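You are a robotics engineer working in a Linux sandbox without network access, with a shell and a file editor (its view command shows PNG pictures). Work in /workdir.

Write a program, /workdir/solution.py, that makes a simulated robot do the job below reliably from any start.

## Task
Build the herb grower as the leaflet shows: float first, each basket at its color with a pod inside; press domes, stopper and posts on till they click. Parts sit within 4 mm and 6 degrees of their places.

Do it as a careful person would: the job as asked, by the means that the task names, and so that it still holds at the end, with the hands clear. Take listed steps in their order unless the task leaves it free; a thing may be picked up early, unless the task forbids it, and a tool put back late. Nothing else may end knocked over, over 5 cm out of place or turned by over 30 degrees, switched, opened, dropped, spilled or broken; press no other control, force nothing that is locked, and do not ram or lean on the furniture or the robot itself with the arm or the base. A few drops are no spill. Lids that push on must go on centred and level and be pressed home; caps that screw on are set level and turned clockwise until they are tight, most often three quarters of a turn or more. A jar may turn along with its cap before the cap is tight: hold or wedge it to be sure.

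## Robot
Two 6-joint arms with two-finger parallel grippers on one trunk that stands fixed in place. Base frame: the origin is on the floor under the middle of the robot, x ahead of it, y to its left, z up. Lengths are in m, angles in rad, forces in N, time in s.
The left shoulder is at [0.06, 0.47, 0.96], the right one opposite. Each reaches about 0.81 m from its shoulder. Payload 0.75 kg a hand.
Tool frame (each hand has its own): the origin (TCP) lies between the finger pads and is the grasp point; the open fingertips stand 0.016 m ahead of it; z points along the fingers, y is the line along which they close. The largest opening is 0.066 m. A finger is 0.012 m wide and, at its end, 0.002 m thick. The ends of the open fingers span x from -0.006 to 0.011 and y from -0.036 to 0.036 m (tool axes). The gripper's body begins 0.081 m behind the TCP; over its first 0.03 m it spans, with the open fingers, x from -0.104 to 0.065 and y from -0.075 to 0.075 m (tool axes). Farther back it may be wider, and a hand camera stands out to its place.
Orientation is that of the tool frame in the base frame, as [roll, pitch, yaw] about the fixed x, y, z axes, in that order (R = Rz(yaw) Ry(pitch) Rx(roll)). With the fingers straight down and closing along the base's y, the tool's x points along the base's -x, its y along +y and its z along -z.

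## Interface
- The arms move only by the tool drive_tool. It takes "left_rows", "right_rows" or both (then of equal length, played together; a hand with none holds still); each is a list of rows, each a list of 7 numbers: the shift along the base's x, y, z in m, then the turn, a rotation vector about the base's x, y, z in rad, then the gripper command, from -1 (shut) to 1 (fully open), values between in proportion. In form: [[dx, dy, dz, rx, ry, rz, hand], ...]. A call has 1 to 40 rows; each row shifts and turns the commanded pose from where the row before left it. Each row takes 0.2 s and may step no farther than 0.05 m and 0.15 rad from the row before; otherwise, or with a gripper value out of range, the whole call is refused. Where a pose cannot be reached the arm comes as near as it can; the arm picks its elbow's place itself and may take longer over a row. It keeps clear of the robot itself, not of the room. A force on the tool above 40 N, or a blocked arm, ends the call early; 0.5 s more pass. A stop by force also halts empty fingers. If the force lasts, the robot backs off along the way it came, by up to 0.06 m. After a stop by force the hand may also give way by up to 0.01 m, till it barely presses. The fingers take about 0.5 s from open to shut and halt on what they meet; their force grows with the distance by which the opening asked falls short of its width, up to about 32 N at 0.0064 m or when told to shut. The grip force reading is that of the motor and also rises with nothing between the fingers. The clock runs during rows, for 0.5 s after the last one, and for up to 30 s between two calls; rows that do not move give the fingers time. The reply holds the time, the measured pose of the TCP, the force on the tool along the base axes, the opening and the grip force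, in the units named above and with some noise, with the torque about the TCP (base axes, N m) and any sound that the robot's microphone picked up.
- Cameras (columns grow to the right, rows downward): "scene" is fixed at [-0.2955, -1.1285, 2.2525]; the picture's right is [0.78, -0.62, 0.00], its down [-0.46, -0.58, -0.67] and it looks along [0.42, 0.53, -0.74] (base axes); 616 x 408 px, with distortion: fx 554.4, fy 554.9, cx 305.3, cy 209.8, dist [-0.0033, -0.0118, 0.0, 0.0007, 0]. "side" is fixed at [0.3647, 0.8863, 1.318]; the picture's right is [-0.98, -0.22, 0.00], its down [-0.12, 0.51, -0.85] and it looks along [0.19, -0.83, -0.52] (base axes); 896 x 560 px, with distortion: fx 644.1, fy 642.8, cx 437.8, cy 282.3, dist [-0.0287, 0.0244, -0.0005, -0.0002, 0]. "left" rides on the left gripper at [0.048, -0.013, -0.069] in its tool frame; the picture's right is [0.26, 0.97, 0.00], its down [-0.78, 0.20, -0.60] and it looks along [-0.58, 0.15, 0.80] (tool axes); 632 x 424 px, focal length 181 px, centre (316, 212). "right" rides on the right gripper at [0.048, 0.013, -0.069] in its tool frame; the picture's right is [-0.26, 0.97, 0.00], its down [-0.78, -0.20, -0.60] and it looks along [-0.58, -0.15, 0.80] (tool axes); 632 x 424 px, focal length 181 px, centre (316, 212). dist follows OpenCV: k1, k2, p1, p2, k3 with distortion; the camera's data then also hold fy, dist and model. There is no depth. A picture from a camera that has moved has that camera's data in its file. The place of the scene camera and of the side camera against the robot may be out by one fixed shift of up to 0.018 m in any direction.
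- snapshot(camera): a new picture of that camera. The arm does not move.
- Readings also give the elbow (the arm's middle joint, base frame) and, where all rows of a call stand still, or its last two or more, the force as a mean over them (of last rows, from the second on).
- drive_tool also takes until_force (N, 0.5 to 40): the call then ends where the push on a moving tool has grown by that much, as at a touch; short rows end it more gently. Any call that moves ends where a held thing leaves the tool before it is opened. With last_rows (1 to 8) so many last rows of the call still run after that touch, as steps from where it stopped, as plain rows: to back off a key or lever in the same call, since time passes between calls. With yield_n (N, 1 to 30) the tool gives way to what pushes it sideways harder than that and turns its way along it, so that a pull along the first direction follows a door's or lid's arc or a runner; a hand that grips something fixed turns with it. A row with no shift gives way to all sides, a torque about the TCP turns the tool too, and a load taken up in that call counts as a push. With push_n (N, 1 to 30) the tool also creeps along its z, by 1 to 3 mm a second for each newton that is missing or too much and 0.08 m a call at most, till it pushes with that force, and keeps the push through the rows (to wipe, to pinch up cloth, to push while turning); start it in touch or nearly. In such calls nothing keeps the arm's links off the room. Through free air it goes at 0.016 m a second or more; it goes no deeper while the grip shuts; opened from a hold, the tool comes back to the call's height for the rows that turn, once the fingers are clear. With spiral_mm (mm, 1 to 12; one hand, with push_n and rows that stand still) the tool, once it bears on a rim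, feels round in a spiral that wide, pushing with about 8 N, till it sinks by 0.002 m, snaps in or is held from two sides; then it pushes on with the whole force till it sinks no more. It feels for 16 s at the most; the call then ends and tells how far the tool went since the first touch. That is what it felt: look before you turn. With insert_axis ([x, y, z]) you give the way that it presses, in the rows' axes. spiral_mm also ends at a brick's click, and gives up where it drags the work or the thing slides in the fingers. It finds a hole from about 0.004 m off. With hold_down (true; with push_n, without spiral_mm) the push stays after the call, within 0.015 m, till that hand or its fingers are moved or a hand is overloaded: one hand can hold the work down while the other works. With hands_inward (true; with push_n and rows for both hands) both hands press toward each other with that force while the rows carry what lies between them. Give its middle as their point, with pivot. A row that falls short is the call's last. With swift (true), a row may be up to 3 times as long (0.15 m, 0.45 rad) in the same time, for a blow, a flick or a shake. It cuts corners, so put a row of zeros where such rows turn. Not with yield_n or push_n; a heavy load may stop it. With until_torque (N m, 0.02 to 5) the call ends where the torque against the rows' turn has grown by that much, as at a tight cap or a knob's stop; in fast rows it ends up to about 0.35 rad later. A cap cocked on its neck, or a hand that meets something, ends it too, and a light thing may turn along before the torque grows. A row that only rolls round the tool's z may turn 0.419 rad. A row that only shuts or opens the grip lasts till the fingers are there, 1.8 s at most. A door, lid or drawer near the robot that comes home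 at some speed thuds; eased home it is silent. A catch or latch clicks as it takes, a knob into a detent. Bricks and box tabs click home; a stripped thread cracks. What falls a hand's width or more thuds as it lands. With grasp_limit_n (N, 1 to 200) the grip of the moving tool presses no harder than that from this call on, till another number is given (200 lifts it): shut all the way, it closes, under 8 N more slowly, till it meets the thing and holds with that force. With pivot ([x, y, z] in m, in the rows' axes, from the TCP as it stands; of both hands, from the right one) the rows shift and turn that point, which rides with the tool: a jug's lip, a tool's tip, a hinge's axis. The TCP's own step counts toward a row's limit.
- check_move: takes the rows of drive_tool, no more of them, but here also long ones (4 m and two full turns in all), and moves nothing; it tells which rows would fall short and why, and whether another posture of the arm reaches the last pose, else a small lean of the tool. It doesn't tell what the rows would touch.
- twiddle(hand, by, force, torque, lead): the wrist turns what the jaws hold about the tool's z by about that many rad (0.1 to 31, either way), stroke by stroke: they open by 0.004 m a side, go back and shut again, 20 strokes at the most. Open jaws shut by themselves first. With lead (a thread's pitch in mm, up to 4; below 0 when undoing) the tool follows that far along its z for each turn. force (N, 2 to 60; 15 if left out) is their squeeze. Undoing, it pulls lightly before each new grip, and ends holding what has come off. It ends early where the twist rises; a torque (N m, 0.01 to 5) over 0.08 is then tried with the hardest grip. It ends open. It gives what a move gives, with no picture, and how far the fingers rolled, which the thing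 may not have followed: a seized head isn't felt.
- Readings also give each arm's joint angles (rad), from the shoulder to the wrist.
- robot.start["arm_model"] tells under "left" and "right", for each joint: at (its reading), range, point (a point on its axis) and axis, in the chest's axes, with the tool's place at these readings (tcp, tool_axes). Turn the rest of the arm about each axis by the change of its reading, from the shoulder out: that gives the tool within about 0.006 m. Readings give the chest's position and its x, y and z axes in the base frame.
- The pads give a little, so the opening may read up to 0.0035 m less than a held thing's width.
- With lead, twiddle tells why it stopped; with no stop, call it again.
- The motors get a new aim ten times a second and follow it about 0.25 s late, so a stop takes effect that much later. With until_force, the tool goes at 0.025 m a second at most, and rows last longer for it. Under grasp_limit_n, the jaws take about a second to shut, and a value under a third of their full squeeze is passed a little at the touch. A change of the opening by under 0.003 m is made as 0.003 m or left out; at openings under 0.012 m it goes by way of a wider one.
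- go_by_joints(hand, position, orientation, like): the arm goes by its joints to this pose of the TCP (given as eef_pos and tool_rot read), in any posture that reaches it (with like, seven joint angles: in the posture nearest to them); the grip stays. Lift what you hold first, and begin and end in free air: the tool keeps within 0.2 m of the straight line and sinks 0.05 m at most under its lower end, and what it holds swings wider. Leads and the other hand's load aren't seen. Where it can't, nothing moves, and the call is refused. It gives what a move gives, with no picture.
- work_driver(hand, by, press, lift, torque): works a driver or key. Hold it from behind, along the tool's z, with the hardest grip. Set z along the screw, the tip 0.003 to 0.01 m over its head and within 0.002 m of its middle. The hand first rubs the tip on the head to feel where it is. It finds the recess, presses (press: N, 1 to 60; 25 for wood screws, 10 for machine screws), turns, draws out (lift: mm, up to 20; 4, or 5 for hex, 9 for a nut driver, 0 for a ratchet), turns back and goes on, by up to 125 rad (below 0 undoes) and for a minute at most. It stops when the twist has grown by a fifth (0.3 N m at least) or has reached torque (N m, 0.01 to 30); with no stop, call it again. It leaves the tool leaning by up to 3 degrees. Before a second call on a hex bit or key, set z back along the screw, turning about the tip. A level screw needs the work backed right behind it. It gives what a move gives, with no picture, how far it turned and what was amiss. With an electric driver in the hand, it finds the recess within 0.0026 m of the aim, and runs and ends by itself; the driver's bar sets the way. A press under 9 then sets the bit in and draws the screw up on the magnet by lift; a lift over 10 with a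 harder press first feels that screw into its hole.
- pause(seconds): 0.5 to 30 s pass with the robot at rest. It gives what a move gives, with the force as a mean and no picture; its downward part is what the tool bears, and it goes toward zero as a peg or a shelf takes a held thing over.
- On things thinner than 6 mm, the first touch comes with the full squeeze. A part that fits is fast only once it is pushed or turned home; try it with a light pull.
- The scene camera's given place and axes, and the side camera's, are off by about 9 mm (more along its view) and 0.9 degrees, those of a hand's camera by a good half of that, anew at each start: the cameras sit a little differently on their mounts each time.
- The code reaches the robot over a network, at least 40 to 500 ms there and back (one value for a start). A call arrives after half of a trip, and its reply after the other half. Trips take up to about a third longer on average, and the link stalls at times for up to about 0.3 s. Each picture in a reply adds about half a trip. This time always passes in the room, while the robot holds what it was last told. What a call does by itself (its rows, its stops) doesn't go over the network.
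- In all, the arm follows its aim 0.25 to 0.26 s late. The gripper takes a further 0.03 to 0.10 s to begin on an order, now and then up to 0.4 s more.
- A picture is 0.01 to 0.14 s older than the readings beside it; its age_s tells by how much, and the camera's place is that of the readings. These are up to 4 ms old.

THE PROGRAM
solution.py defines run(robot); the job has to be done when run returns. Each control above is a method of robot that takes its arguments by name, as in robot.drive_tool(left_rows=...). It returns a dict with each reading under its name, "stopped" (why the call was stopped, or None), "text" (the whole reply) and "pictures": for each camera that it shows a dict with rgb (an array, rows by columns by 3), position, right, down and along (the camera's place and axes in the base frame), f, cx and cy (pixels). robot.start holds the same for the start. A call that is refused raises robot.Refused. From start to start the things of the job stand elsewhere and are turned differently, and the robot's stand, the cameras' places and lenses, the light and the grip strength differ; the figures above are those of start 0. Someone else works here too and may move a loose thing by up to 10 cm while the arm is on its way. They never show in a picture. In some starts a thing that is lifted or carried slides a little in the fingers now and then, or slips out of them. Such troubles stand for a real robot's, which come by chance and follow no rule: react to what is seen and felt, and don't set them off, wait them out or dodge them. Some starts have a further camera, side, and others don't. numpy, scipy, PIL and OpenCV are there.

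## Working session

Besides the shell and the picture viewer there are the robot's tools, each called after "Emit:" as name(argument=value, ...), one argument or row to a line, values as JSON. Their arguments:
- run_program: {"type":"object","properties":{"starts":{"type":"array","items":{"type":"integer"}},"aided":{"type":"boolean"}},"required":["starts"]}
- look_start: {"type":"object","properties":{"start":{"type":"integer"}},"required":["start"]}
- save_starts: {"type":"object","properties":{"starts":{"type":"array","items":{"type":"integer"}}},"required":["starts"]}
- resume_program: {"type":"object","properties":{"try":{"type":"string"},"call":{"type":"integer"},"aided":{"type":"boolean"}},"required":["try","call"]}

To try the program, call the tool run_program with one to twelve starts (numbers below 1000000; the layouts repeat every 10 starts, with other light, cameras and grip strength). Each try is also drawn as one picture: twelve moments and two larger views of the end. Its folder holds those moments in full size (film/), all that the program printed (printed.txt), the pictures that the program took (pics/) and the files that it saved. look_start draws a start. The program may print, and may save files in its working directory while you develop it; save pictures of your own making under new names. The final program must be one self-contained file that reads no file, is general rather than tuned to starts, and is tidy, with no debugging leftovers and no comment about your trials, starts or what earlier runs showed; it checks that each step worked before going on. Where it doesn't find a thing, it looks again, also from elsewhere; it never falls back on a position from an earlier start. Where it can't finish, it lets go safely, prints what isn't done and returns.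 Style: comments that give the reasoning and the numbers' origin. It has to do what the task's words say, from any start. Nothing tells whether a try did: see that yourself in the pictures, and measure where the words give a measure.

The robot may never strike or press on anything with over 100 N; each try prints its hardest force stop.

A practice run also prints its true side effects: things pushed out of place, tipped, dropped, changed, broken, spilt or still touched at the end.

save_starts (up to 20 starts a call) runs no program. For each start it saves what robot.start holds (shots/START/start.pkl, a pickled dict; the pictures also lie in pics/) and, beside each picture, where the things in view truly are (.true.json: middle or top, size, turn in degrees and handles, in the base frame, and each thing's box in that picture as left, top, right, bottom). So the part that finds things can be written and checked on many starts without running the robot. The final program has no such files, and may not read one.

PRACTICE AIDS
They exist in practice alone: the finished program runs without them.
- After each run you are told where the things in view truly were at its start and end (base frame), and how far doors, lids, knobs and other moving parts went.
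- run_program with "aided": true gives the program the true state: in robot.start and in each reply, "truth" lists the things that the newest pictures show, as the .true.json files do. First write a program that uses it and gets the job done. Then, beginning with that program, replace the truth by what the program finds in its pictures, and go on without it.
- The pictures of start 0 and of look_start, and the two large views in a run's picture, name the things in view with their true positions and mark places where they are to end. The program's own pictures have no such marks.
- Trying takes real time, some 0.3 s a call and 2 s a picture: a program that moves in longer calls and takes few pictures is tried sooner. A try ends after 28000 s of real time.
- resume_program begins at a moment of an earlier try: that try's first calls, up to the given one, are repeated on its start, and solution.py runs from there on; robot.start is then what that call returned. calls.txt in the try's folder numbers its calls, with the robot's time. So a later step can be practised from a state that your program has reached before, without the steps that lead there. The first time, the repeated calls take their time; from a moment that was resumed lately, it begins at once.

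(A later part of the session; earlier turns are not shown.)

```bash
cd /workdir && cat src/f_room.py src/g_plan.py
```

```text
# ---------------------------------------------------------------- moving among things

TABLE = 0.74                # the worktop's nominal height; it is measured again after the survey
HEADINGS = np.arange(-180, 180, 15) * DEG


def hand_spheres(opening, side):
    """The hand as spheres in the tool frame (rows of x, y, z and radius), from its outline in pictures."""
    rows = []
    for z in (15, 12, 8, 3, -3, -10, -19, -30, -44, -61):
        radius = np.interp(z, (-72, -40, 16), (12, 9.5, 1))
        back, front = np.interp(z, (-40, 16), (-27, -4.5)), np.interp(z, (-40, 16), (28, 6.5))
        rows += [(x, y * (opening / MM / 2 + radius), z, radius)
                 for x in np.linspace(back + radius, front - radius, 3) for y in (1, -1)]
    rows += [(x, y, -85, 14) for x in (-10, 13) for y in range(-63, 64, 21)]            # the fingers' rail
    rows += [(52, -13 * side, -80, 18), (35, -13 * side, -100, 20)]                     # camera
    rows += [(x, y, -115, 24) for x in (-102, -80, -50) for y in (-8, 8)]               # bracket
    rows += [(-15, 0, z, 32) for z in (-120, -150, -180, -205)]                         # motor and wrist
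    return np.array(rows) * MM


class Room:
    """What stands on the table, and the ways round it."""

    def __init__(self):
        self.table = TABLE
        self.things = []
        self.work = []          # the trough and what is mounted on it

    def move_work(self, before, after):
        for thing in self.work:
            thing.pose = after @ inverse(before) @ thing.pose

    def distance(self, points, without=(), table=True):
        """Distances from points to the nearest thing, good up to 5 cm."""
        flat = points.reshape(-1, 3)
        distance = flat[:, 2] - self.table if table else np.ones(len(flat))
        for thing in self.things:
            if thing not in without:
                near = norm(flat - thing.middle) < thing.shape.radius + 0.05
                if near.any():
                    distance[near] = np.minimum(distance[near], thing.distance(flat[near], 0.05))
        return distance.reshape(points.shape[:-1])

    def clearance(self, arm, q, opening, without=(), loaded=False, table=True):
        """The least distance of the arm, and if loaded of what it holds, from all else."""
        T, joints, _ = arm.links(q)
        spheres = hand_spheres(opening, arm.side)
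        if loaded and arm.held:
            spheres = np.vstack([spheres, np.c_[carry(arm.hold, arm.held.shape.skin), 0 * arm.held.shape.skin[:, 0]]])
        share = np.linspace(0, 1, 6)[:, None]
        forearm = joints[..., 2:3, :] * share + joints[..., 3:4, :] * (1 - share)
        points = np.concatenate([carry(T, spheres[:, :3]), forearm], -2)
        return (self.distance(points, [*without, arm.held], table) - np.r_[spheres[:, 3], [0.035] * 6]).min(-1)

    def way(self, arm, goal, opening):
        """Paths from where the arm is to joint angles: the shortest that keeps 15 mm from everything.
        Where it must, the hand rises, and draws in toward the shoulder to be able to."""
        def raised(q, height, inward):
            T = arm.fk(q)
            home = unit((arm.shoulder - T[:3, 3]) * [1, 1, 0])
            options = arm.ik(shifted(T, max(0, height - T[2, 3]) * UP + home * (inward + np.arange(0, 0.2, 0.01))[:, None]))
            return options[np.argmax(arm.slack(options) > 0)]

        ends = self.clearance(arm, np.array([arm.q, goal]), opening, loaded=True)
        best, best_score = None, -np.inf
        for inward, height in itertools.product((0, 0.06, 0.14), self.table + np.arange(0, 0.38, 0.04)):
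            up, down = raised(arm.q, height, inward), raised(goal, height, inward)
            paths = [arm.line(arm.fk(up)), arm.swing(down, up), arm.line(arm.fk(goal), arm.fk(down))]
            q = np.vstack(paths)
            if arm.slack(q).min() < min(0, arm.slack(arm.q)) - 0.03 or np.abs(np.diff(q, axis=0)).max() > 0.2:
                continue
            # Near its ends a way need not be freer than they are.
            tcp = arm.fk(q)[:, :3, 3]
            wanted = np.minimum(15 * MM, (ends - 1.5 * MM + 0.2 * norm(tcp[:, None] - tcp[[0, -1]])).min(1))
            spare = min(0, (self.clearance(arm, q, opening, loaded=True) - wanted).min())
            score = 100 * spare - norm(np.diff(tcp, axis=0)).sum()
            if score > best_score:
                best, best_score, best_spare = [path for path in paths if len(path) > 1] or paths[-1:], score, spare
            if spare == 0:
                break
        if best is None or best_spare < -6 * MM:
            raise Trouble(f"there is no free way for the {arm.name} arm")
        return best

    def travel(self, arm, target):
        paths = self.way(arm, arm.ik(target), arm.opening)
        stop = arm.follow(*paths, pace=0.03 if arm.held else 0.045)
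        if stop:
            raise Trouble(f"the {arm.name} arm was stopped on its way ({stop})")

    def lookouts(self, arm, point, distance):
        """Tool poses that show a point in the clear top of the picture from about a distance."""
        heading, tilt, far = (a.ravel() for a in np.meshgrid(HEADINGS, np.arange(-15, 50, 15) * DEG, distance * np.array([1, 1.3])))
        R = tool_axes(heading, tilt)
        sight = R @ arm.stated_mount[:3, :3] @ unit(np.array([0, -0.62, 1]))
        T = pose(point - far[:, None] * sight - R @ arm.stated_mount[:3, 3], R)
        keep = arm.slack(arm.ik(T)) > 0.03
        keep[keep] = self.clearance(arm, arm.ik(T[keep]), arm.opening, loaded=True) > 0.025
        return T[keep], sight[keep], far[keep]

    def look_at(self, arm, point, distance=0.2, earlier=()):
        """A picture of a point, from a side that the earlier pictures did not show."""
        T, sight, far = self.lookouts(arm, point, distance)
        if not len(T):
            raise Trouble(f"the {arm.name} hand cannot look there")
        score = -0.12 * np.abs(arm.ik(T) - arm.q).max(-1) - 3 * far - 0.3 * norm(sight[:, :2])
        if earlier:
            score += np.min([norm(sight - unit(point - view.eye)) + 0.15 * norm(T[:, :3, 0] - view.tool[:3, 0])
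                             for view in earlier], axis=0)
        self.travel(arm, T[score.argmax()])
        return arm.look()


# ---------------------------------------------------------------- planning

LIFT = 0.055                # a straight lift that frees any part from its rack, cup or socket
CARRY = 0.8                 # the cost of one more pick and place; a tilt of 40 degrees costs 1
SEAT_COUNTS = 2.5           # a tilt weighs more at the seat, where a millimetre matters


def strain(arm, T):
    """How awkward tool poses are for the arm, the lift from them included; infinite out of reach."""
    near = norm(T[..., :3, 3] - HAND * T[..., :3, 2] - arm.shoulder) < norm(UPPER_ARM) + FOREARM
    slack = np.zeros(near.shape)
    slack[near] = np.minimum(arm.slack(arm.ik(T[near])), arm.slack(arm.ik(shifted(T[near], LIFT * UP))))
    tilt = np.arccos(np.clip(-T[..., 2, 2], -1, 1))
    return np.where(slack > 0, (tilt / (40 * DEG)) ** 2 + 4 * np.maximum(0.15 - slack, 0), np.inf)


def tool_poses(shape, poses, grasps):
    """The tool's pose for each pose of a thing, each grasp, and each turn that leaves the thing the same."""
    turns = pose(R=turn(2, HEADINGS if shape.round else [0.0]))
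    return np.asarray(poses)[:, None, None] @ (turns @ np.array([grasp.pose for grasp in grasps])[:, None])


class Move:
    """A pick or a placing: the arm, its grasp, the tool's pose, and the cost of the whole route."""

    def __init__(self, arm, grasp, tool, cost, last):
        self.arm, self.grasp, self.tool, self.cost, self.last = arm, grasp, tool, cost, last


class Planner:
    """Neither arm reaches everything, and a grasp that suits a lying part does not suit its seat. So a
    part may be set down on the way and taken anew, also by the other arm."""

    def __init__(self, room, arms):
        self.room, self.arms = room, arms

    def on_table(self, points, margin):
        """The table is sure to be under the trays and between them."""
        trays = [thing for thing in self.room.things if thing.shape in (SMALL_TRAY, LARGE_TRAY)]
        sides = ConvexHull(np.vstack([carry(tray.pose, tray.shape.skin)[:, :2] for tray in trays])).equations
        return (points[..., :2] @ sides[:, :2].T + sides[:, 2]).max(-1) < -margin

    def rests(self, thing):
        """Free, level places for a thing, standing and, unless it stands already, lying."""
        shape, room = thing.shape, self.room
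        spots = grid((0.25, -0.6), (0.75, 0.6), room.table, 0.016).reshape(-1, 3)
        spots = spots[self.on_table(spots, 0.005)]
        ways = [] if shape is POST else [(0, 0, 1)]             # a post would topple off its pin
        if lean_of(thing.pose) > 30 * DEG or shape is POST:
            ways += [(lean, yaw, 9) for lean, _ in shape.rests[1:2] if lean < 2 for yaw in HEADINGS[::3]]
        if not shape.round:
            ways = [(0, yaw, 9) for yaw in HEADINGS[::2]]
        poses = []
        for lean, yaw, every in ways:
            skin = carry(shape.resting(0 * UP, lean, yaw), shape.skin[::len(shape.skin) // 40 + 1])
            foot = spots[::every, None] + (skin + 8 * MM * unit(skin * [1, 1, 0])) * [1, 1, 0]
            on_tray = room.distance(foot + 4 * MM * UP, [thing], table=False) < 0
            level = spots[::every] + 8 * MM * UP * on_tray[:, :1]
            raised = level[:, None] + np.maximum(skin, [-1, -1, 12 * MM])
            free = (on_tray.all(1) | ~on_tray.any(1)) & (room.distance(raised, [thing]).min(1) > 10 * MM)
            poses += [shape.resting(spot, lean, yaw) for spot in level[free]]
        return poses

    def crowding(self, arm, T, opening, thing):
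        """How near the open hand comes to other things at tool poses and on its way down to them.
        The fingertips are meant to end close above the support, so they need room only higher up."""
        heights, wanted = np.array([2, 6, 20, LIFT / MM]) * MM, np.array([1, 8, 12, 12]) * MM
        clearance = self.room.clearance(arm, arm.ik(shifted(T[:, None], heights[:, None] * UP)), opening, [thing])
        return np.where(clearance.min(1) > -2.5 * MM, 1.5 * np.maximum(1 - clearance / wanted, 0).max(1), np.inf)

    def next_move(self, thing, goal):
        """The first move of the cheapest route to the goal, or with no goal to any rest: the pick, or
        if the thing is in a hand, the placing."""
        holder = next((arm for arm in self.arms if arm.held is thing), None)
        grasps = thing.shape.grasps + ([Grasp(inverse(holder.hold), 0, holder.grasp.opening)] if holder else [])
        poses = [thing.pose, thing.pose if goal is None else goal] + self.rests(thing)
        tools = tool_poses(thing.shape, poses, grasps)
        # Costs by place, arm, grasp and turn.
        costs = np.stack([strain(arm, tools) for arm in self.arms], 1) + np.array([grasp.cost for grasp in grasps])[:, None]
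        costs[1] *= np.inf if goal is None else SEAT_COUNTS
        costs[np.isnan(costs)] = np.inf
        checked = np.zeros(costs.shape[:3], bool)
        if holder:
            own = self.arms.index(holder), -1
            placing = costs[(slice(None), *own)].copy()
            costs[0], costs[:, :, -1], checked[0] = np.inf, np.inf, True
            costs[(slice(None), *own)], costs[(0, *own)] = placing, 0
        # Telling what the hand would touch is slow, so it is done only along the best route so far.
        while True:
            route, total = cheapest(costs.min(-1) + 0.15 * ~checked, goal is None)
            if not route:
                raise Trouble(f"no arm can take the {thing.name} to its place")
            todo = [step for step in route if not checked[step]]
            if not todo:
                n, a, k = step = route[1 if holder else 0]
                return Move(self.arms[a], grasps[k], tools[n, k, costs[step].argmin()], total, route[1][0] == 1)
            for n, a, k in todo:
                some = np.isfinite(costs[n, a, k])
                costs[n, a, k, some] += self.crowding(self.arms[a], tools[n, k, some], grasps[k].opening, thing)
                checked[n, a, k] = True

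    def improvise(self, thing):
        """A pick for a round thing that no usual grasp gets at, by a random search that narrows down on
        the best. The fingers may stand askew to its axis, since they square it as they close."""
        arm = min(self.arms, key=lambda arm: norm(arm.shoulder - thing.middle))
        outward = np.arctan2(*(thing.middle - arm.shoulder)[1::-1]) / DEG
        # A height on the axis, where that lies in the tool frame, heading, tilt, roll, and the opening.
        low = np.array([5, -4, -6, 9, outward - 60, 0, -100, 20])
        high = np.array([thing.shape.height / MM - 4, 6, 6, 16, outward + 60, 65, 100, 66])
        chance = np.random.default_rng(0)
        x = chance.uniform(low, high, (20000, 8))
        for narrowing in 0.08 * 0.85 ** np.arange(14):
            x[:, 7] = np.round(x[:, 7] / 3) * 3
            R = tool_axes(x[:, 4] * DEG, x[:, 5] * DEG) @ turn(2, x[:, 6] * DEG)
            T = pose(carry(thing.pose, x[:, :1] * MM * UP) - (R @ x[:, 1:4, None])[..., 0] * MM, R)
            skew, awkward = np.abs(R[:, :, 1] @ thing.pose[:3, 2]), strain(arm, T)
            room = np.full(len(x), -np.inf)
            for opening in np.unique(x[:, 7]):
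                some = np.isfinite(awkward) & (skew < 0.45) & (x[:, 7] == opening)
                if some.any():
                    room[some] = np.min([self.room.clearance(arm, arm.ik(shifted(T[some], height * UP)), opening * MM)
                                         for height in (0.5 * MM, 20 * MM)], axis=0) / MM
            best = np.argsort(awkward + 3 * skew + 0.3 * x[:, 3] - np.minimum(room, 5))[:60]
            T, room, opening = T[best[0]], room[best[0]], x[best[0], 7] * MM
            x = np.vstack([x[best], np.repeat(x[best], 25, 0) + chance.normal(size=(1500, 8)) * (high - low) * narrowing])
            x = np.clip(x, low, high)
        say('improvise', thing.name, x[0].round(0), round(room, 1))  #dev
        if room < -2:
            raise Trouble(f"no hand can get at the {thing.name}")
        return Move(arm, Grasp(inverse(thing.pose) @ T, None, opening), T, 10, False)

    def pick(self, thing, goal):
        try:
            return self.next_move(thing, goal)
        except Trouble:
            if not thing.shape.round:
                raise
            return self.improvise(thing)

    def better_place(self, trough, loads):
        """Where to drag the trough so that the long parts, which stay in one hand, reach it with little
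        tilt (the small ones lie between these). Loads are such parts, each with its seat's pose in the
        trough's frame. None if the trough stands well."""
        steps = np.array([(x, y, 0, 0, 0, yaw) for yaw in np.arange(-60, 61, 15) * DEG
                          for x, y, _ in grid((-0.16, -0.16), (0.161, 0.161), 0, 0.02).reshape(-1, 3)])
        effort = 15 * norm(steps[:, :3]) + 1.5 * np.abs(steps[:, 5])
        steps, effort = steps[np.argsort(effort)], np.sort(effort)
        # It needs room all along its way; overhanging the trays' line by 5 cm it still stands safely.
        foot = trough.shape.skin[trough.shape.skin[:, 2] < 5 * MM][::2]
        keep = self.on_table(carry(nudged(trough.pose, steps), foot[::4]), -0.05).all(1)
        for share in (1, 0.75, 0.5, 0.25):
            way = carry(nudged(trough.pose, share * steps[keep]), foot)
            keep[keep] = self.room.distance(way, self.room.work, table=False).min(1) > 0.012 * share
        keep[0] = True
        places, worst = nudged(trough.pose, steps[keep]), 0
        for thing, seat in loads:
            grasps = [grasp for grasp in thing.shape.grasps if grasp.pose[2, 2] < -0.45]
            tools = tool_poses(thing.shape, [thing.pose, *places @ seat], grasps)
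            costs = [strain(arm, tools).min(-1) + [grasp.cost for grasp in grasps] for arm in self.arms]
            worst = np.maximum(worst, np.min([(cost[0] + SEAT_COUNTS * cost[1:]).min(-1) for cost in costs], axis=0))
        best = np.argmin(worst + effort[keep])
        say('pull? worst', worst[0], worst[best], steps[keep][best] * [1000, 1000, 0, 0, 0, 1 / DEG])  #dev
        return places[best] if worst[0] > 3 and best > 0 else None

    def wall_pinch(self, trough, goal):
        """Where to take the trough to drag it to a goal. Pulled at r and moving by v it turns by
        (r x v) / k^2, where k is about 85 mm, the mean reach of its foot; that should be the turn wanted."""
        tools = tool_poses(TROUGH, [trough.pose, goal], TROUGH.grasps)[:, :, 0]
        step, k = gap(trough.pose, goal), 0.085
        astray = np.cross(tools[0, :, :3, 3] - trough.middle, step[:3])[:, 2] - k ** 2 * step[5]
        costs = np.array([strain(arm, tools).sum(0) for arm in self.arms]) + 30 * np.abs(astray) / np.hypot(norm(step[:3]), k * step[5])
        for arm, own in zip(self.arms, costs):
            own[np.abs(np.diff(arm.ik(tools), axis=0)).max((0, 2)) > 2] = np.inf        # the wrist would have to unwind
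            some = np.isfinite(own)
            if some.any():
                own[some] += self.crowding(arm, tools[0, some], TROUGH.grasps[0].opening, trough)
        a, g = np.unravel_index(costs.argmin(), costs.shape)
        if np.isinf(costs[a, g]):
            raise Trouble("no hand reaches the trough")
        say('pinch', self.arms[a].name, costs[a, g], astray[g] / k ** 2 / DEG, TROUGH.grasps[g].pose[:3, 3] * 1000)  #dev
        return Move(self.arms[a], TROUGH.grasps[g], tools[0, g], costs[a, g], False)


def cheapest(costs, anywhere):
    """The cheapest route from place 0 to place 1 (or anywhere else) with up to five picks, as the
    (place, arm, grasp) of each pick and placing, and its cost."""
    flat = costs.reshape(len(costs), -1)
    left = np.where((np.arange(len(flat)) == 1) | anywhere, 0, np.inf)
    for _ in range(5):
        left[0] = np.inf
        after = flat + left[:, None]
        before = flat + after.min(0) + CARRY
        left = np.minimum(left, before.min(1))
    route, n = [], 0
    while np.isfinite(left[0]) and left[n] > 0:
        hold = before[n].argmin()
        route += [(m, *np.unravel_index(hold, costs.shape[1:])) for m in (n, after[:, hold].argmin())]
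        n = route[-1][0]
    return route, left[0]
```

```bash
cd /workdir && cat src/h_eyes.py src/i_hands.py
```

```text
# ---------------------------------------------------------------- looking

# Tool poses that show the whole work place, 6 cm above the tallest part, and that turn the hand
# enough to calibrate the arm: x, y (m), heading and tilt (degrees).
SURVEY = {"left": [(.50, .45, 0, 10), (.53, .47, -60, 5), (.57, .48, -110, 15), (.48, .37, -160, -15), (.56, .37, 65, 15),
                   (.51, .40, -20, 30), (.52, .29, -80, 25), (.45, .18, -35, 25), (.44, .13, 35, 10), (.50, .25, -130, 10)],
          "right": [(.49, -.31, 0, 10), (.55, -.33, 75, 15), (.52, -.25, 130, 5), (.45, -.30, 170, -20), (.55, -.35, 20, 35),
                    (.51, -.28, -50, 10), (.49, -.19, 40, 25), (.42, -.12, -15, 15), (.47, -.13, 105, 15), (.42, -.08, 55, 40)]}
SURVEY_HEIGHT = {"left": 1.0, "right": 0.98}
WORK_PLACE = (0.3, -0.6), (0.88, 0.76)
FOUND = 0.28                # a thing that is there scores about 0.5, a bare place at most 0.15
PADS = np.array([1, 0, 11]) * MM        # where the fingertips bear on a thing, in the tool frame


def levelled(thing):
    """The thing's pose without a lean that is too slight to be real."""
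    if lean_of(thing.pose) > 6 * DEG or thing.shape is LEAFLET:
        return thing.pose
    R = turn(2, heading_of(thing.pose))
    return pose(thing.middle - R @ thing.shape.middle, R)


class Eyes:
    """Keeps the room's picture of the things true."""

    def __init__(self, room, arms):
        self.room, self.arms, self.surveys = room, arms, 0

    def park(self, arm):
        home = pose([0.28, 0.56 * arm.side, 1.08], tool_axes(0.3 * arm.side, 0))
        if norm(arm.tcp - home[:3, 3]) > 0.05:
            self.room.travel(arm, home)

    def use(self, arm):
        """Only one arm is over the table at a time."""
        for other in self.arms:
            if other is not arm:
                self.park(other)

    def survey(self):
        """Pictures of the whole work place; each survey looks from other sides than the one before."""
        views, swivel = [], (0, 25, -25)[self.surveys % 3]
        self.surveys += 1
        for arm in self.arms:
            self.use(arm)
            for x, y, heading, tilt in SURVEY[arm.name]:
                T = pose([x, y, SURVEY_HEIGHT[arm.name]], tool_axes((heading + swivel) * DEG, tilt * DEG))
                if arm.slack(arm.ik(T)) > 0 and self.room.clearance(arm, arm.ik(T), arm.opening, loaded=True) > 0.02:
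                    self.room.travel(arm, T)
                    views.append(arm.look())
        return views

    def locate(self, alike, poses, views):
        """Gives things of one kind the best of these poses, once fitted. Returns those that got none."""
        missing = list(alike)
        others = [thing for thing in self.room.things if thing not in alike]
        for score, edges, paint, trial in ranked(alike[0], poses, views, others):
            taken = any(norm(trial.middle - thing.middle) < 0.02 for thing in alike if thing not in missing)
            if missing and score > FOUND and not taken:
                thing = missing.pop(0)
                say('locate', thing.name, edges, paint, 'lean', lean_of(trial.pose) / DEG, trial.middle * 1000, '' if thing.pose is None else (trial.middle - thing.middle) * 1000)  #dev
                self.put(thing, levelled(trial))
            elif missing and not taken: say('  weak', trial.name, edges, paint, trial.middle * 1000)  #dev
        return missing

    def put(self, thing, T):
        """The trough, and once it is on the deck, stand for all that is mounted."""
        if thing in self.room.work and thing is self.anchor:
            self.room.move_work(thing.pose, T)
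        thing.pose = T
        if thing not in self.room.things:
            self.room.things.append(thing)

    @property
    def anchor(self):
        return next((thing for thing in self.room.work if thing.shape is DECK), self.room.work[0])

    def candidates(self, thing, views, low, high, places):
        level = self.room.table
        if thing.shape is DECK and thing in self.room.work:
            level += (RIM * MM - DECK.rests[0][1])
        return guesses(thing, views, level, low, high, places) if thing.paints else []

    def inspect(self, thing, arm):
        """Finds out from two sides how a thing lies. If it has gone, it is looked for in the 10 cm
        around, then everywhere."""
        self.use(arm)
        for reach, distance, count in ((0.02, 0.17, 2), (0.13, 0.27, 3), (None, 0, 0)):
            views = [] if reach else self.survey()
            for _ in range(count):
                views.append(self.room.look_at(arm, thing.middle, distance + 0.5 * thing.shape.radius, views))
            spot = thing.middle[:2]
            area = (spot - reach - thing.shape.radius, spot + reach + thing.shape.radius) if reach else WORK_PLACE
            missing = self.locate([thing], [thing.pose] + self.candidates(thing, views, *area, 2), views)
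            for view in views: note('inspect', view, [thing], self.room)  #dev
            if not missing:
                thing.views = views if count == 2 else []
                for other in self.room.things:
                    if other is not thing and other.shape.round and other not in self.room.work + [arm.held]:
                        if thing.views and norm(other.middle - thing.middle) < 0.12:
                            self.confirm(other, views)
                return
        raise Trouble(f"the {thing.name} is nowhere to be seen")

    def confirm(self, thing, views, shift=2.5, lean=None):
        """Whether a thing is where it was; if so, its pose is made exact. Shift (mm) and lean (degrees)
        say how far off it may be. Unless told otherwise, a level thing stays level."""
        trial, views = thing.at(thing.pose), showing(thing, views)
        others = [other for other in self.room.things if other is not thing]
        lean = lean or (2 if lean_of(thing.pose) > 1 * DEG else 0.01)
        edges = fit([trial], views, [spread(trial, shift, 0.6 * shift, lean, 2 if thing.shape.round else 1)], others)[0]
        paint = likeness(trial, views, others)
        say('confirm', thing.name, edges, paint, (trial.middle - thing.middle) * 1000, gap(thing.pose, trial.pose)[3:] / DEG)  #dev
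        if edges * (paint + 0.2) < 0.7 * FOUND:
            return False
        self.put(thing, trial.pose)
        return True

    def in_hand(self, arm, view):
        """Measures how the held thing sits. The pads fix it across; along them it may have slid or swung."""
        thing, R, pads = arm.held, view.tool[:3, :3], place(view.tool, PADS)
        others, results = [other for other in self.room.things if other is not thing], []
        for slide, swing in itertools.product((0, 5 * MM, 10 * MM), np.array([0, 10, -10, 22, -22]) * DEG):
            T = view.tool @ pose(PADS) @ pose(R=turn(1, swing)) @ pose(-PADS) @ arm.hold
            trial = thing.at(shifted(T, -slide * UP))
            S = np.zeros((6, 6))
            S[:3, :3], S[3:, 3:] = R * [2.5 * MM, 0.7 * MM, 2.5 * MM], R * [1.5 * DEG, 4 * DEG, 1.5 * DEG]
            S[:3, 3:] = np.cross(S[3:, 3:].T, trial.pose[:3, 3] - pads).T
            edges, paint = fit([trial], [view], [S], others)[0], likeness(trial, [view], others)
            results.append((edges * (paint + 0.2) * (1 if results else 1.2), edges, paint, trial))
        score, edges, paint, trial = max(results, key=lambda result: result[0])
        hold = inverse(view.tool) @ trial.pose
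        say('in hand', thing.name, [r[3] for r in results].index(trial), edges, paint, 'first', results[0][1], results[0][2], (place(hold @ inverse(arm.hold), PADS) - PADS) * 1000, gap(arm.hold, hold)[3:] / DEG, 'w', arm.opening * 1000)  #dev
        if score > 0.7 * FOUND:
            arm.hold, thing.pose = hold, arm.tool @ hold

    def label_colours(self, deck, views, colours):
        """The colours in the order of the deck's labels."""
        patch = np.array([(x, y, PLATE) for x in range(-20, 21, 4) for y in (-10, -8, 8, 10)])
        points = np.array([carry(deck.pose, (patch + [*label, 0]) * MM) for label in LABELS])
        share = {colour: votes(showing(deck, views)[:6], [colour], points).mean(1) for colour in colours}
        say('labels', {c: np.round(s * 100) for c, s in share.items()})  #dev
        return max(itertools.permutations(colours), key=lambda order: sum(share[c][k] for k, c in enumerate(order)))


# ---------------------------------------------------------------- handling

class Seat:
    """Where a part belongs: a point (mm) of the thing that bears it, and how deep (mm) it goes in on
    its way there. A part that fingers cannot follow is let go above its seat and slides the rest."""

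    def __init__(self, name, bases, point, depth, clicks=False, slides=0):
        self.name, self.bases, self.point = name, bases, np.array(point) * MM
        self.depth, self.clicks, self.slides = depth * MM, clicks, slides * MM

    @property
    def pose(self):
        points = [place(base.pose, self.point) for base in self.bases]
        along = points[-1] - points[0] if len(points) > 1 else self.bases[0].pose[:3, 0]
        return pose(np.mean(points, 0), turn(2, np.arctan2(along[1], along[0])))

    @property
    def release(self):
        return shifted(self.pose, self.slides * UP)


def squared(hold):
    """A round thing's pose in the tool frame after the pads have centred it and turned it square to them."""
    axis = hold[:3, 2]
    pinched = hold[:3, 3] + axis * ((PADS - hold[:3, 3]) @ axis)
    return pose(pinched * [1, 0, 1], spin(np.cross(axis, unit(axis * [1, 0, 1])))) @ pose(-pinched) @ hold


def aim(arm, goal, near):
    """The tool's pose that puts the held thing at a goal; a round thing keeps the turn it has near there."""
    R = (near @ arm.hold)[:3, :3]
    if arm.held.shape.round:
        goal = pose(goal[:3, 3], spin(np.cross(R[:, 2], goal[:3, 2])) @ R)
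    return goal @ inverse(arm.hold)


class Hands:
    def __init__(self, room, eyes):
        self.room, self.eyes = room, eyes

    def rise(self, arm, height=LIFT):
        """Straight up, as far as the arm reaches."""
        path = arm.line(shifted(arm.tool, height * UP))
        path = path[np.cumprod(arm.slack(path) > min(0, arm.slack(arm.q)) - 0.04) > 0]
        return arm.follow(path, pace=0.012, free=False) if len(path) else None

    def take(self, thing, move):
        """Checks from above that the thing is still there, goes down and shuts the fingers on it."""
        arm, grasp = move.arm, move.grasp
        self.eyes.use(arm)
        arm.grip = 2 * grasp.opening / FULL_OPENING - 1
        self.room.travel(arm, shifted(move.tool, LIFT * UP))
        planned, view = thing.pose, arm.look()
        there = self.eyes.confirm(thing, [view])
        note('hover', view, [thing], self.room)  #dev
        if not there:
            thing.views = []
            raise Trouble(f"the {thing.name} is not where it was")
        target = thing.pose @ inverse(planned) @ move.tool
        above = shifted(target, min(LIFT, (thing.shape.radius + thing.middle[2] + 0.018 - target[2, 3])) * UP)
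        arm.settle(above)
        stop = arm.follow(arm.line(target), pace=0.01, free=False)
        miss = gap(arm.tool, target)
        if not stop and 1.2 * MM < norm(miss[:3]) < 4 * MM:
            stop = arm.follow(arm.line(target), pace=0.004, free=False)
        say('down', miss * 1000, gap(arm.tool, target) * 1000, 'tilt', np.degrees(np.arccos(-target[2, 2])))  #dev
        thing.views = []
        if stop or norm(gap(arm.tool, target)[:3]) > 4 * MM:
            self.rise(arm)
            raise Trouble(f"the fingers met something on their way to the {thing.name}")
        hold = squared(inverse(arm.tool) @ thing.pose) if thing.shape.round else inverse(grasp.pose)
        arm.shut(thing.shape.squeeze)
        say('shut', thing.name, arm.opening * 1000, (grasp.width or 0) * 1000, arm.reply[arm.name + '_grip_force'], gap(target, arm.tool) * 1000)  #dev
        # The pads give by up to 3.5 mm.
        if arm.opening < 2 * MM or grasp.width and not -6 * MM < arm.opening - grasp.width < 4 * MM:
            arm.set_opening(grasp.opening)
            self.rise(arm)
            raise Trouble(f"the fingers did not close well on the {thing.name}")
        return hold

    def pick(self, thing, move):
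        arm = move.arm
        arm.hold, arm.held, arm.grasp = self.take(thing, move), thing, move.grasp
        if thing in self.room.work:
            self.room.work.remove(thing)
        self.rise(arm)
        self.look_at_hand(arm)

    def look_at_hand(self, arm):
        if arm.opening < 2 * MM:
            raise Trouble(f"the {arm.held.name} has slipped out")
        view = arm.look()
        self.eyes.in_hand(arm, view)
        note('held', view, [arm.held], self.room)  #dev
        return view

    def let_go(self, arm):
        arm.ease()
        thing, arm.held = arm.held, None
        arm.set_opening(max(arm.grasp.opening, arm.opening + 8 * MM))
        self.rise(arm)
        return thing

    def drag(self, trough, move, goal):
        arm = move.arm
        hold = self.take(trough, move)
        arm.follow(arm.line(goal @ inverse(trough.pose) @ arm.tool), pace=0.006, free=False)
        dragged = arm.tool @ hold
        self.eyes.put(trough, pose([*dragged[:2, 3], trough.pose[2, 3]], turn(2, heading_of(dragged))))
        arm.set_opening(move.grasp.opening)
        self.rise(arm)

    def set_down(self, move):
        """Puts the held thing on a free place, to be taken anew."""
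        arm = move.arm
        goal = move.tool @ arm.hold
        self.room.travel(arm, shifted(move.tool, 0.03 * UP))
        self.look_at_hand(arm)
        target = aim(arm, goal, move.tool)
        arm.follow(arm.line(shifted(target, -1.5 * MM * UP)), pace=0.006, free=False)
        say('set down', gap(target, arm.tool) * 1000, goal[:3, 3] * 1000)  #dev
        thing = self.let_go(arm)
        thing.pose = shifted(goal, (thing.pose[:3, 3] - goal[:3, 3]) * [1, 1, 0])
        view = arm.look()
        if self.eyes.confirm(thing, [view]) and lean_of(goal) < 1 * DEG:
            thing.views = [view]
        note('set down', view, [thing], self.room)  #dev

    def vantage(self, arm, tool, seat):
        """A pose near the seat from which neither the held thing nor the fingers hide it."""
        shifts = np.array([r * turn(2, heading)[:, 0] for r in (0, 0.02, 0.04) for heading in HEADINGS[::2]])
        T = shifted(tool, shifts + (seat.depth + 0.02) * UP)
        eye = place(T, arm.stated_mount[:3, 3])
        sight = unit(seat.release[:3, 3] + seat.depth * UP - eye)
        own = carry(T, np.vstack([hand_spheres(arm.opening, arm.side)[:42, :3], carry(arm.hold, arm.held.shape.skin)]))
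        free = norm(np.cross(own - eye[:, None], sight[:, None])).min(1)
        room = self.room.clearance(arm, arm.ik(T), arm.opening, loaded=True)
        score = np.minimum(free, 0.022) - 0.1 * norm(shifts) + 3 * np.minimum(room, 0.01) + np.minimum(arm.slack(arm.ik(T)), 0)
        return T[score.argmax()]

    def line_up(self, arm, seat):
        """Measures the held thing and its seat in one picture, so that the camera's errors drop out."""
        view = self.look_at_hand(arm)
        anchor = self.eyes.anchor
        if not self.eyes.confirm(anchor, [view]):
            anchor.views = []
            note('work gone', view, [anchor], self.room)  #dev
            raise Trouble("the trough is not where it was")
        for base in seat.bases:
            if base is not anchor:
                self.eyes.confirm(base, [view], 1.2, 1 if base.shape is POST else None)
        note('line up', view, [arm.held, anchor] + seat.bases, self.room)  #dev

    def insert(self, move, seat):
        """Lowers the held part into its seat. If it lands on the rim, it is lifted and tried a little aside."""
        arm, tool = move.arm, move.tool
        thing = arm.held
        self.room.travel(arm, self.vantage(arm, tool, seat))
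        self.line_up(arm, seat)
        for aside in np.array([(0, 0), (0, 0), (1, 0), (-1, 0), (0, 1), (0, -1), (1, 1), (-1, -1), (1, -1), (-1, 1)]) * 1.5 * MM:
            tool = aim(arm, seat.release, tool)
            arm.follow(arm.line(shifted(tool, (seat.depth + 6 * MM) * UP)), pace=0.01)
            self.line_up(arm, seat)
            tool = aim(arm, seat.release, tool)
            target = shifted(tool, np.append(aside, 0))
            arm.settle(shifted(target, (seat.depth + 4 * MM) * UP), within=0.6 * MM, tries=4)
            say('above', aside * 1000, gap(target, arm.tool) * 1000, 'tilt', np.degrees(np.arccos(-target[2, 2])))  #dev
            if self.lower(arm, target, seat):
                break
            self.rise(arm, max(5 * MM, target[2, 3] + seat.depth + 5 * MM - arm.tcp[2]))
        else:
            raise Trouble(f"the {thing.name} does not go in")
        self.let_go(arm)
        thing.pose = shifted(seat.pose, (thing.pose[:3, 3] - seat.pose[:3, 3]) * [1, 1, 0])
        view = arm.look()
        self.eyes.confirm(self.eyes.anchor, [view])
        seen = self.eyes.confirm(thing, [view], 2, 2)
        say('seated?', thing.name, seen, gap(seat.pose, thing.pose)[:3] * 1000, lean_of(thing.pose) / DEG)  #dev
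        note('seated', view, [thing, self.eyes.anchor], self.room)  #dev
        self.room.work.append(thing)

    def lower(self, arm, target, seat):
        """Whether the part went home. 3 mm of command beyond a contact press with about 2 N."""
        def short():
            return place(arm.tool, arm.hold[:3, 3])[2] - seat.release[2, 3]

        for height in sorted({max(seat.depth - 8 * MM, -1.5 * MM), -1.5 * MM}, reverse=True):
            arm.follow(arm.line(shifted(target, height * UP)), pace=0.004, free=False)
            say('lower', height * 1000, short() * 1000, gap(target, arm.tool) * 1000, arm.reply[arm.name + '_wrist_force'])  #dev
            if short() > max(height, 0) + 3 * MM and not seat.clicks:
                return False
        if not seat.clicks:
            return True
        for force in (5, 10, 15, 20, 26, 32):
            arm.press(shifted(target, -1.5 * MM * UP), force, arm.hold[:3, 3])
            say('press', force, short() * 1000, gap(target, arm.tool) * 1000, arm.reply[arm.name + '_wrist_force'], arm.opening * 1000)  #dev
            if "click" in arm.heard or short() > seat.depth - 2 * MM and force >= 10:
                break
        clicked = "click" in arm.heard
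        arm.ease()
        say('eased', short() * 1000, clicked)  #dev
        return clicked or short() < 1.5 * MM
```

```bash
cd /workdir && cat src/j_job.py src/dev_log.py dev/nv.py dev/ed.py dev/fake2.py
```

```text
# ---------------------------------------------------------------- the job

COLOURS = ("green", "purple", "yellow", "red")


class Job:
    def __init__(self, robot):
        self.arms = [Arm(robot, "left"), Arm(robot, "right")]
        self.room = Room()
        self.eyes, self.planner = Eyes(self.room, self.arms), Planner(self.room, self.arms)
        self.hands = Hands(self.room, self.eyes)
        self.trough, self.deck = Thing("trough", TROUGH, ["white"]), Thing("deck", DECK, ["bamboo"])
        self.lamp, self.float = Thing("lamp bar", LAMP, ["white"]), Thing("float", FLOAT, ["cork", "orange"])
        self.stopper = Thing("stopper", STOPPER, ["blue"])
        self.baskets = [Thing(f"{colour} basket", BASKET, [colour]) for colour in COLOURS]
        self.pods = [Thing("pod", POD, ["peat"]) for _ in COLOURS]
        self.domes = [Thing("dome", DOME, ["clear"]) for _ in COLOURS]
        self.posts = [Thing("post", POST) for _ in SOCKETS]
        self.trays = [Thing("small tray", SMALL_TRAY, ["grey", "clear"]), Thing("large tray", LARGE_TRAY, ["grey", "clear", "bamboo"])]
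        self.leaflet = Thing("leaflet", LEAFLET, ["white"])
        self.left_to_do, self.drags = ["everything"], 0

    def take_stock(self):
        """Calibrates the arms and finds all things, the large and plain ones first."""
        eyes, room, views = self.eyes, self.room, []
        for arm in self.arms:
            self.hands.rise(arm, max(1.04 - arm.tcp[2], 0.005))
        kinds = [[thing] for thing in (self.trough, self.deck, self.lamp, *self.baskets, self.float, self.stopper)]
        kinds += [self.pods, self.domes, self.trays[:1], self.trays[1:], self.posts, [self.leaflet]]
        for _ in range(3):
            views += eyes.survey()
            calibrate(self.arms, views)
            say('calibrated', [arm.errors * 1000 for arm in self.arms])  #dev
            for arm in self.arms:
                arm.white = white_of([view for view in views if view.arm is arm])
            for k, alike in enumerate(kinds):
                kinds[k] = alike and eyes.locate(alike, self.places_for(alike, views), views)
            if not any(kinds):
                break
        else:
            raise Trouble("these are nowhere to be seen: " + ", ".join(thing.name for alike in kinds for thing in alike))
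        room.table, room.work = np.mean([tray.pose[2, 3] for tray in self.trays]), [self.trough]
        # The lamp bar looks the same either way round; it is taken to lie as the deck beside it does.
        if self.lamp.pose[:3, 0] @ self.deck.pose[:3, 0] < 0:
            self.lamp.pose = self.lamp.pose @ pose(R=turn(2, np.pi))
        order = eyes.label_colours(self.deck, views, COLOURS)
        self.baskets = [self.baskets[COLOURS.index(colour)] for colour in order]
        note('stock', views[-1], [], room)  #dev

    def places_for(self, alike, views):
        """The large tray is mostly covered and the posts have no colour, so what they are next to leads to them."""
        shape, tray = alike[0].shape, self.trays[1]
        if shape is LEAFLET:
            return leaflet_guesses(views, self.room.table)
        if shape is POST:
            return [] if tray.pose is None else [tray.pose @ pose(np.array([*socket, 8]) * MM) for socket in SOCKETS]
        if shape is LARGE_TRAY:
            return [] if self.deck.pose is None else [self.deck.pose @ pose([0, -0.062, -0.020])]
        return self.eyes.candidates(alike[0], views, *WORK_PLACE, len(alike) + 2)

    def stages(self):
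        """The leaflet's steps: for each seat the parts that fit it."""
        trough, deck = [self.trough], [self.deck]
        ears = [Seat("post", trough, (x, 0, EAR_TOP - POST_PIN), POST_PIN, clicks=True) for x in (-EAR_X, EAR_X)]
        return [[(Seat("float", trough, (*STEM_HOLE, FLOOR), 34), [self.float])],
                [(Seat("deck", trough, (0, 0, RIM), 24), deck)],
                [(Seat(basket.name, deck, (*hole, PLATE - FLANGE), FLANGE), [basket]) for basket, hole in zip(self.baskets, BASKET_HOLES)],
                [(Seat(f"pod in the {basket.name}", [basket], (0, 0, 3), 33, slides=22), self.pods) for basket in self.baskets],
                [(Seat(f"dome on the {basket.name}", [basket], (0, 0, COLLAR), 12, clicks=True), self.domes) for basket in self.baskets],
                [(Seat("stopper", deck, (*FILL_HOLE, PLATE - PLUG), PLUG, clicks=True), [self.stopper])],
                [(ear, self.posts) for ear in ears],
                [(Seat("lamp bar", self.posts, (0, 0, POST_SHOULDER), 16.5), [self.lamp])]]

    def nearest_arm(self, thing):
        return min(self.arms, key=lambda arm: norm(arm.shoulder - thing.middle))

    def place_trough(self):
        """Drags the trough nearer if the deck, a post or the lamp bar would hardly reach it."""
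        pin = EAR_TOP - POST_PIN
        loads = [(self.deck, (0, 0, RIM)), (self.lamp, (0, 0, pin + POST_SHOULDER))]
        loads += [(post, (x, 0, pin)) for post, x in zip(self.posts, (-EAR_X, EAR_X))]
        while not self.trough.views:
            self.eyes.inspect(self.trough, self.nearest_arm(self.trough))
            goal = self.planner.better_place(self.trough, [(thing, pose(np.array(point) * MM)) for thing, point in loads])
            if goal is not None and self.drags < 4:
                self.drags += 1
                self.hands.drag(self.trough, self.planner.wall_pinch(self.trough, goal), goal)

    def recover(self):
        """After a mishap: notes what has left the hand, and gets the hand clear."""
        for arm in self.arms:
            if arm.held and arm.opening < 2 * MM:
                thing, arm.held = arm.held, None
                thing.pose = thing.shape.resting(thing.middle * [1, 1, 0] + self.room.table * UP)

    def advance(self, thing, seat):
        """One step of the part's way to its seat."""
        holder = next((arm for arm in self.arms if arm.held is thing), None)
        anchor = self.eyes.anchor
        if anchor is self.trough and not holder:
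            self.place_trough()
        if not anchor.views:
            self.eyes.inspect(anchor, holder or self.nearest_arm(anchor))
        elif holder:
            move = self.planner.next_move(thing, seat.release)
            say('place', thing.name, move.arm.name, move.last, move.cost)  #dev
            self.hands.insert(move, seat) if move.last else self.hands.set_down(move)
        elif not thing.views:
            self.eyes.inspect(thing, self.nearest_arm(thing))
        else:
            move = self.planner.pick(thing, seat.release)
            say('pick', thing.name, move.arm.name, move.cost)  #dev
            self.hands.pick(thing, move)

    def mount(self, thing, seat):
        troubles = 0
        for _ in range(30):
            try:
                self.advance(thing, seat)
            except Trouble as trouble:
                say('TROUBLE', trouble)  #dev
                troubles += 1
                self.recover()
                if troubles > 3:
                    raise
            if thing in self.room.work:
                return
        raise Trouble(f"the {thing.name} does not get to its place")

    def build(self):
        self.take_stock()
        stages = self.stages()
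        self.left_to_do = [seat.name for stage in stages for seat, _ in stage]
        for stage in stages:
            while stage:
                # Standing parts go first and near ones before far ones: that makes room round the others.
                seat, thing = min(((seat, thing) for seat, parts in stage for thing in parts if thing not in self.room.work),
                                  key=lambda pair: (lean_of(pair[1].pose) > 0.5) + norm(self.nearest_arm(pair[1]).shoulder - pair[1].middle))
                say('=====', seat.name)  #dev
                if thing.shape is LAMP and (self.posts[1].middle - self.posts[0].middle) @ self.trough.pose[:3, 0] < 0:
                    self.posts.reverse()
                self.mount(thing, seat)
                stage[:] = [entry for entry in stage if entry[0] is not seat]
                self.left_to_do.remove(seat.name)

    def clear_away(self):
        for arm in self.arms:
            if arm.held:
                self.hands.set_down(self.planner.next_move(arm.held, None))
            self.eyes.park(arm)


def run(robot):
    robot = Log(robot)  #dev
    job = Job(robot)
    try:
        job.build()
    except Trouble as trouble:
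        print(f"Stopped because {trouble}. Not done: {', '.join(job.left_to_do)}.")
    job.clear_away()


import pickle as _pickle, time as _time
np.set_printoptions(precision=1,suppress=True,linewidth=220)
_D={}
def say(*a):
    if 'out' not in _D: _D['out']=open('out.txt','w')
    print(f"{_D.get('t',0):.0f}",*[round(float(x),2) if isinstance(x,(float,np.floating)) else x for x in a],file=_D['out'],flush=True)
def note(tag,view,things,room):
    if 'notes' not in _D: _D['notes']=open('notes.pkl','wb')
    say(f'  [{_D["pics"]}]',tag)
    _pickle.dump(dict(tag=tag,pic=_D['pics'],t=_D['t'],errors=view.arm.errors,white=view.arm.white,read=view.read,things=[(t.name,t.pose) for t in things],room=[(t.name,t.pose) for t in room.things],table=room.table),_D['notes']); _D['notes'].flush()
class Log:
    def __init__(s,robot):
        s.r=robot; s.start=robot.start; s.Refused=robot.Refused; s.f=open('log.pkl','wb'); s.n=0; s.put('start',{},robot.start); _D['pics']=-1
    def put(s,name,kw,r):
        r=dict(r); r['pictures']={c:{k:v for k,v in p.items() if k!='rgb'} for c,p in r.get('pictures',{}).items()}; r['wall']=_time.time(); r['cpu']=_time.process_time()
        _pickle.dump((name,kw,r),s.f); s.f.flush(); _D['t']=r.get('time_s',_D.get('t',0))
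        if name=='snapshot': _D['pics']+=1
        extra=[l for l in r.get('text','').split('\n') if name not in('start','snapshot') and l and not l.startswith(('time_s','left_','right_','chest','left joints allow','right joints allow','stops so far'))]
        if extra: say('   !',s.n,' | '.join(extra)[:300])
    def __getattr__(s,name):
        def f(**kw):
            r=getattr(s.r,name)(**kw); s.n+=1; s.put(name,kw,r); return r
        return f
# note viewer / replay: N=Run('008_start39'); N.view(k) = View of picture k; N.show([note numbers])
import sys,os,pickle,time
sys.path.insert(0,'/workdir/dev'); sys.path.insert(0,'/workdir')
import util; from util import sheet
from core import load,FakeRobot
exec(load('a_head','b_arm','c_shape','c_parts','c_view','d_calib','e_fit','e_find','f_room','g_plan','h_eyes','i_hands'))
np.set_printoptions(precision=1,suppress=True,linewidth=200)
def say(*a): print(*[round(float(x),2) if isinstance(x,(float,np.floating)) else x for x in a])
def note(*a): pass
SHP={'trough':TROUGH,'deck':DECK,'lamp bar':LAMP,'float':FLOAT,'stopper':STOPPER,'pod':POD,'dome':DOME,'post':POST,'small tray':SMALL_TRAY,'large tray':LARGE_TRAY,'leaflet':LEAFLET}
PT={'trough':['white'],'deck':['bamboo'],'lamp bar':['white'],'float':['cork','orange'],'stopper':['blue'],'pod':['peat'],'dome':['clear'],'post':[],'small tray':['grey','clear'],'large tray':['grey','clear','bamboo'],'leaflet':['white']}
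TN={'stoneware trough':'trough','level float':'float','planting deck':'deck','peat pod':'pod','humidity dome':'dome'}
def mk(n,T): return Thing(n,SHP.get(n,BASKET),PT.get(n,[n.split()[0]]),T)
def draw(v,things,others=(),k=3,box=None):
    im=cv2.resize(v.rgb,None,fx=k,fy=k,interpolation=cv2.INTER_CUBIC); im=(255*(im/255.)**.8).astype(np.uint8)
    cs,_=cv2.findContours(cv2.resize(v.clear,None,fx=k,fy=k,interpolation=0),cv2.RETR_LIST,1); cv2.drawContours(im,cs,-1,(255,0,255),1)
    for t in things:
        p,n=v.edges(t,[*things,*others])
        if len(p)==0: continue
        uv=v.project(p)[0]; off,sure,sc=v.steps_near(p,n,1)
        for a,o,s in zip(uv,off,sure): cv2.circle(im,tuple(np.int32((a+.5)*k*8-4)),10,(0,255,0) if abs(o)<1 and s>.5 else (255,255,0) if s>.5 else (0,200,255),-1,cv2.LINE_AA,3)
    if box is not None:
        t=things[0] if box is True or isinstance(box,(int,float)) else box; m=8 if box is True or not isinstance(box,(int,float)) else box
        uv=v.project(carry(t.pose,t.shape.skin))[0]; lo=np.clip(uv.min(0)-m,0,[600,400]).astype(int)*k; hi=np.clip(uv.max(0)+m,20,[632,424]).astype(int)*k; im=im[lo[1]:hi[1],lo[0]:hi[0]]
    return im
def tiles(ims,n,size=320,labels=None,name='/workdir/v/a.png'):
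    sheet([cv2.resize(i,None,fx=size/max(i.shape[:2]),fy=size/max(i.shape[:2]),interpolation=cv2.INTER_AREA) if i.size else np.zeros((9,9,3),np.uint8) for i in ims],n,labels=labels,name=name)
class Run:
    def __init__(s,d):
        s.d=d if '/' in d else '/workdir/runs/'+d; s.L=util.calls(s.d); s.P=util.pics(s.d,load=False); s.R=FakeRobot(s.L[0][2]); s.arms={h:Arm(s.R,h) for h in('left','right')}; s.N=[]; s.V={}
        if os.path.exists(s.d+'/notes.pkl'):
            f=open(s.d+'/notes.pkl','rb')
            while True:
                try: s.N.append(pickle.load(f))
                except Exception: break
        for h,a in s.arms.items(): a.camera_shifts=[]
        for n in s.N:
            c=[k for k in range(max(0,n['pic']-25),min(n['pic']+1,len(s.P)))]
            n['k']=min(c,key=lambda k:np.abs(np.delete(s.P[k]['read'][s.P[k]['cam']+'_joint angles'],2)-n['read']).max()-1e-4*k); a=s.arms[s.P[n['k']]['cam']]; a.errors=n['errors']; a.white=n['white']
    def view(s,k):
        if k not in s.V:
            p=dict(s.P[k]); p['rgb']=cv2.imread(p['file'])[...,::-1].copy(); a=s.arms[p['cam']]; a.take_reading(p['read']); s.R.snapshot=lambda camera:{'pictures':{camera:p}}
            s.V[k]=v=a.look(); v.k=k; v.t=p['read']['time_s']
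        return s.V[k]
    def find(s,tag='',name='',t0=0,t1=1e9): return [n for n in s.N if tag in n['tag'] and t0<=n['t']<=t1 and (not name or any(name in x for x,_ in n['things'][:1]))]
    def scene(s,n):
        v=s.view(n['k']); T=[mk(*x) for x in n['things']]; O=[mk(*x) for x in n['room'] if not any(x[0]==y[0] and norm(x[1][:3,3]-y[1][:3,3])<.004 for y in n['things'])]; return v,T,O
    def pic(s,n,box=None):
        v,T,O=s.scene(n); return draw(v,T,O,box=box)
    def truth(s,k,name):
        return [t for t in s.P[k]['truth'] or [] if name.split()[0] in t['name']]
def show(items,n=4,size=380,box=None):
    tiles([r.pic(x,box) for r,x in items],n,size,[f"{r.d[-2:]} t{x['t']:.0f} k{x['k']} {x['tag']}" for r,x in items])
def tname(n): return {'trough':'stoneware trough','float':'level float','deck':'planting deck','pod':'peat pod','dome':'humidity dome'}.get(n,n.replace(' basket',' seed basket'))
def nearest_truth(L,t):
    c=[x for x in L or [] if x['name']==tname(t.name)]
    return min(c,key=lambda x:norm(t.middle-x['centre'])) if c else None
def tcentre(t): return t.middle-(.003+.001)*t.pose[:3,2]*(t.shape is DECK)-.001*t.pose[:3,2]*(t.shape in(TROUGH,LAMP))*0
def gauge(r,arm):
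    """rigid map from my frame to the true one, from all close looks of this arm"""
    A=[];B=[]
    for n in r.N:
        if n['tag'] in('inspect','hover','set down','stock') and (r.P[n['k']]['cam']==arm or n['tag']=='stock'):
            for x in (n['things'] if n['tag']!='stock' else n['room']):
                t=mk(*x); tr=nearest_truth(r.P[n['k']]['truth'] if n['tag']!='stock' else r.L[0][2]['truth'],t)
                if tr and tr['tilt']<3 and norm(t.middle-tr['centre'])<.02 and (n['tag']!='stock' or (t.middle[1]>-.05)==(arm=='left')): A.append(tcentre(t)); B.append(tr['centre'])
    A,B=np.array(A),np.array(B); m=A.mean(0); J=np.concatenate([np.tile(np.eye(3),(len(A),1,1)),np.cross(np.eye(3)[None],(A-m)[:,None]).transpose(0,2,1)],2).reshape(-1,6)
    x=np.linalg.solve(J.T@J+np.diag([0,0,0,.05,.05,.003]),J.T@(B-A).ravel()); return nudged(pose(m),x)@pose(-m),np.std((B-A).ravel()-J@x)
def sub(f,a,b,n=1):
    f='/workdir/src/'+f+'.py'; s=open(f).read(); assert a in s,(f,a); open(f,'w').write(s.replace(a,b,n))
def between(f,a,b,new):
    f='/workdir/src/'+f+'.py'; s=open(f).read(); i=s.index(a); j=s.index(b,i+1) if b else len(s); open(f,'w').write(s[:i]+new+s[j:])
# kinematic stand-in with blind vision stubs: catches plain bugs in planning/handling. usage: fake2.py 20 21 ..
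import sys,os,pickle,numpy as np,time
sys.path.insert(0,'/workdir/dev')
from fake import *
os.makedirs('/tmp/f',exist_ok=True); os.chdir('/tmp/f')
for k in('pose','norm','UP','MM','DEG','lean_of'): globals()[k]=G[k]
def go(s):
    r=R(f'/workdir/runs/007_start{s}'); F=pickle.load(open(f'/workdir/runs/007_start{s}/found.pkl','rb')); G['_D'].clear()
    def stock(j):
        by={}
        for n,T in F: by.setdefault(n,[]).append(T)
        for n,L in dict(trough=[j.trough],deck=[j.deck],lamp=[j.lamp],float=[j.float],stopper=[j.stopper],pod=j.pods,dome=j.domes,post=j.posts,small=j.trays[:1],large=j.trays[1:],leaflet=[j.leaflet],**{c:[b] for c,b in zip(G['COLOURS'],j.baskets)}).items():
            for t,T in zip(L,by[n]):
                t.pose=T; t.pose=G['levelled'](t); j.room.things.append(t)
        j.room.table=np.mean([t.pose[2,3] for t in j.trays]); j.room.work=[j.trough]
        t=j.stopper; on=j.room.distance((t.middle*[1,1,0]+(j.room.table+.004)*UP)[None],[t],False)[0]<0
        t.pose=t.shape.resting(t.middle*[1,1,0]+(j.room.table+.008*on)*UP,*((np.pi/2,np.arctan2(t.pose[1,2],t.pose[0,2])) if s in(25,26) else ()))
        if j.lamp.pose[:3,0]@j.deck.pose[:3,0]<0: j.lamp.pose=j.lamp.pose@pose(R=G['turn'](2,np.pi))
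        for a in j.arms: a.white=np.zeros(3); j.hands.rise(a,max(1.04-a.tcp[2],.005))
    G['Job'].take_stock=stock
    G['fit']=lambda t,*a,**k:np.ones(len(t)); G['likeness']=lambda *a:.5; G['guesses']=lambda *a:[]
    take=G.setdefault('_take',G['Hands'].take)
    def take2(h,t,m): r.w=m.grasp.width or .03; return take(h,t,m)
    G['Hands'].take=take2
    drive=r.drive_tool
    def d2(**kw):
        o=drive(**kw)
        for h in r.a:
            if o[h+'_grip_width']<1e-4: o[h+'_grip_width']=r.w
        o['text']='click'; return o
    r.drive_tool=d2; G['note']=lambda *a:0
    t=time.time(); G['run'](r); print(s,'sim',round(r.t),'cpu',round(time.time()-t)); os.system(f"grep -v '!' out.txt > out{s}.txt; grep -E 'TROUBLE|pull|improv' out{s}.txt")
for s in sys.argv[1:]: go(int(s))
```

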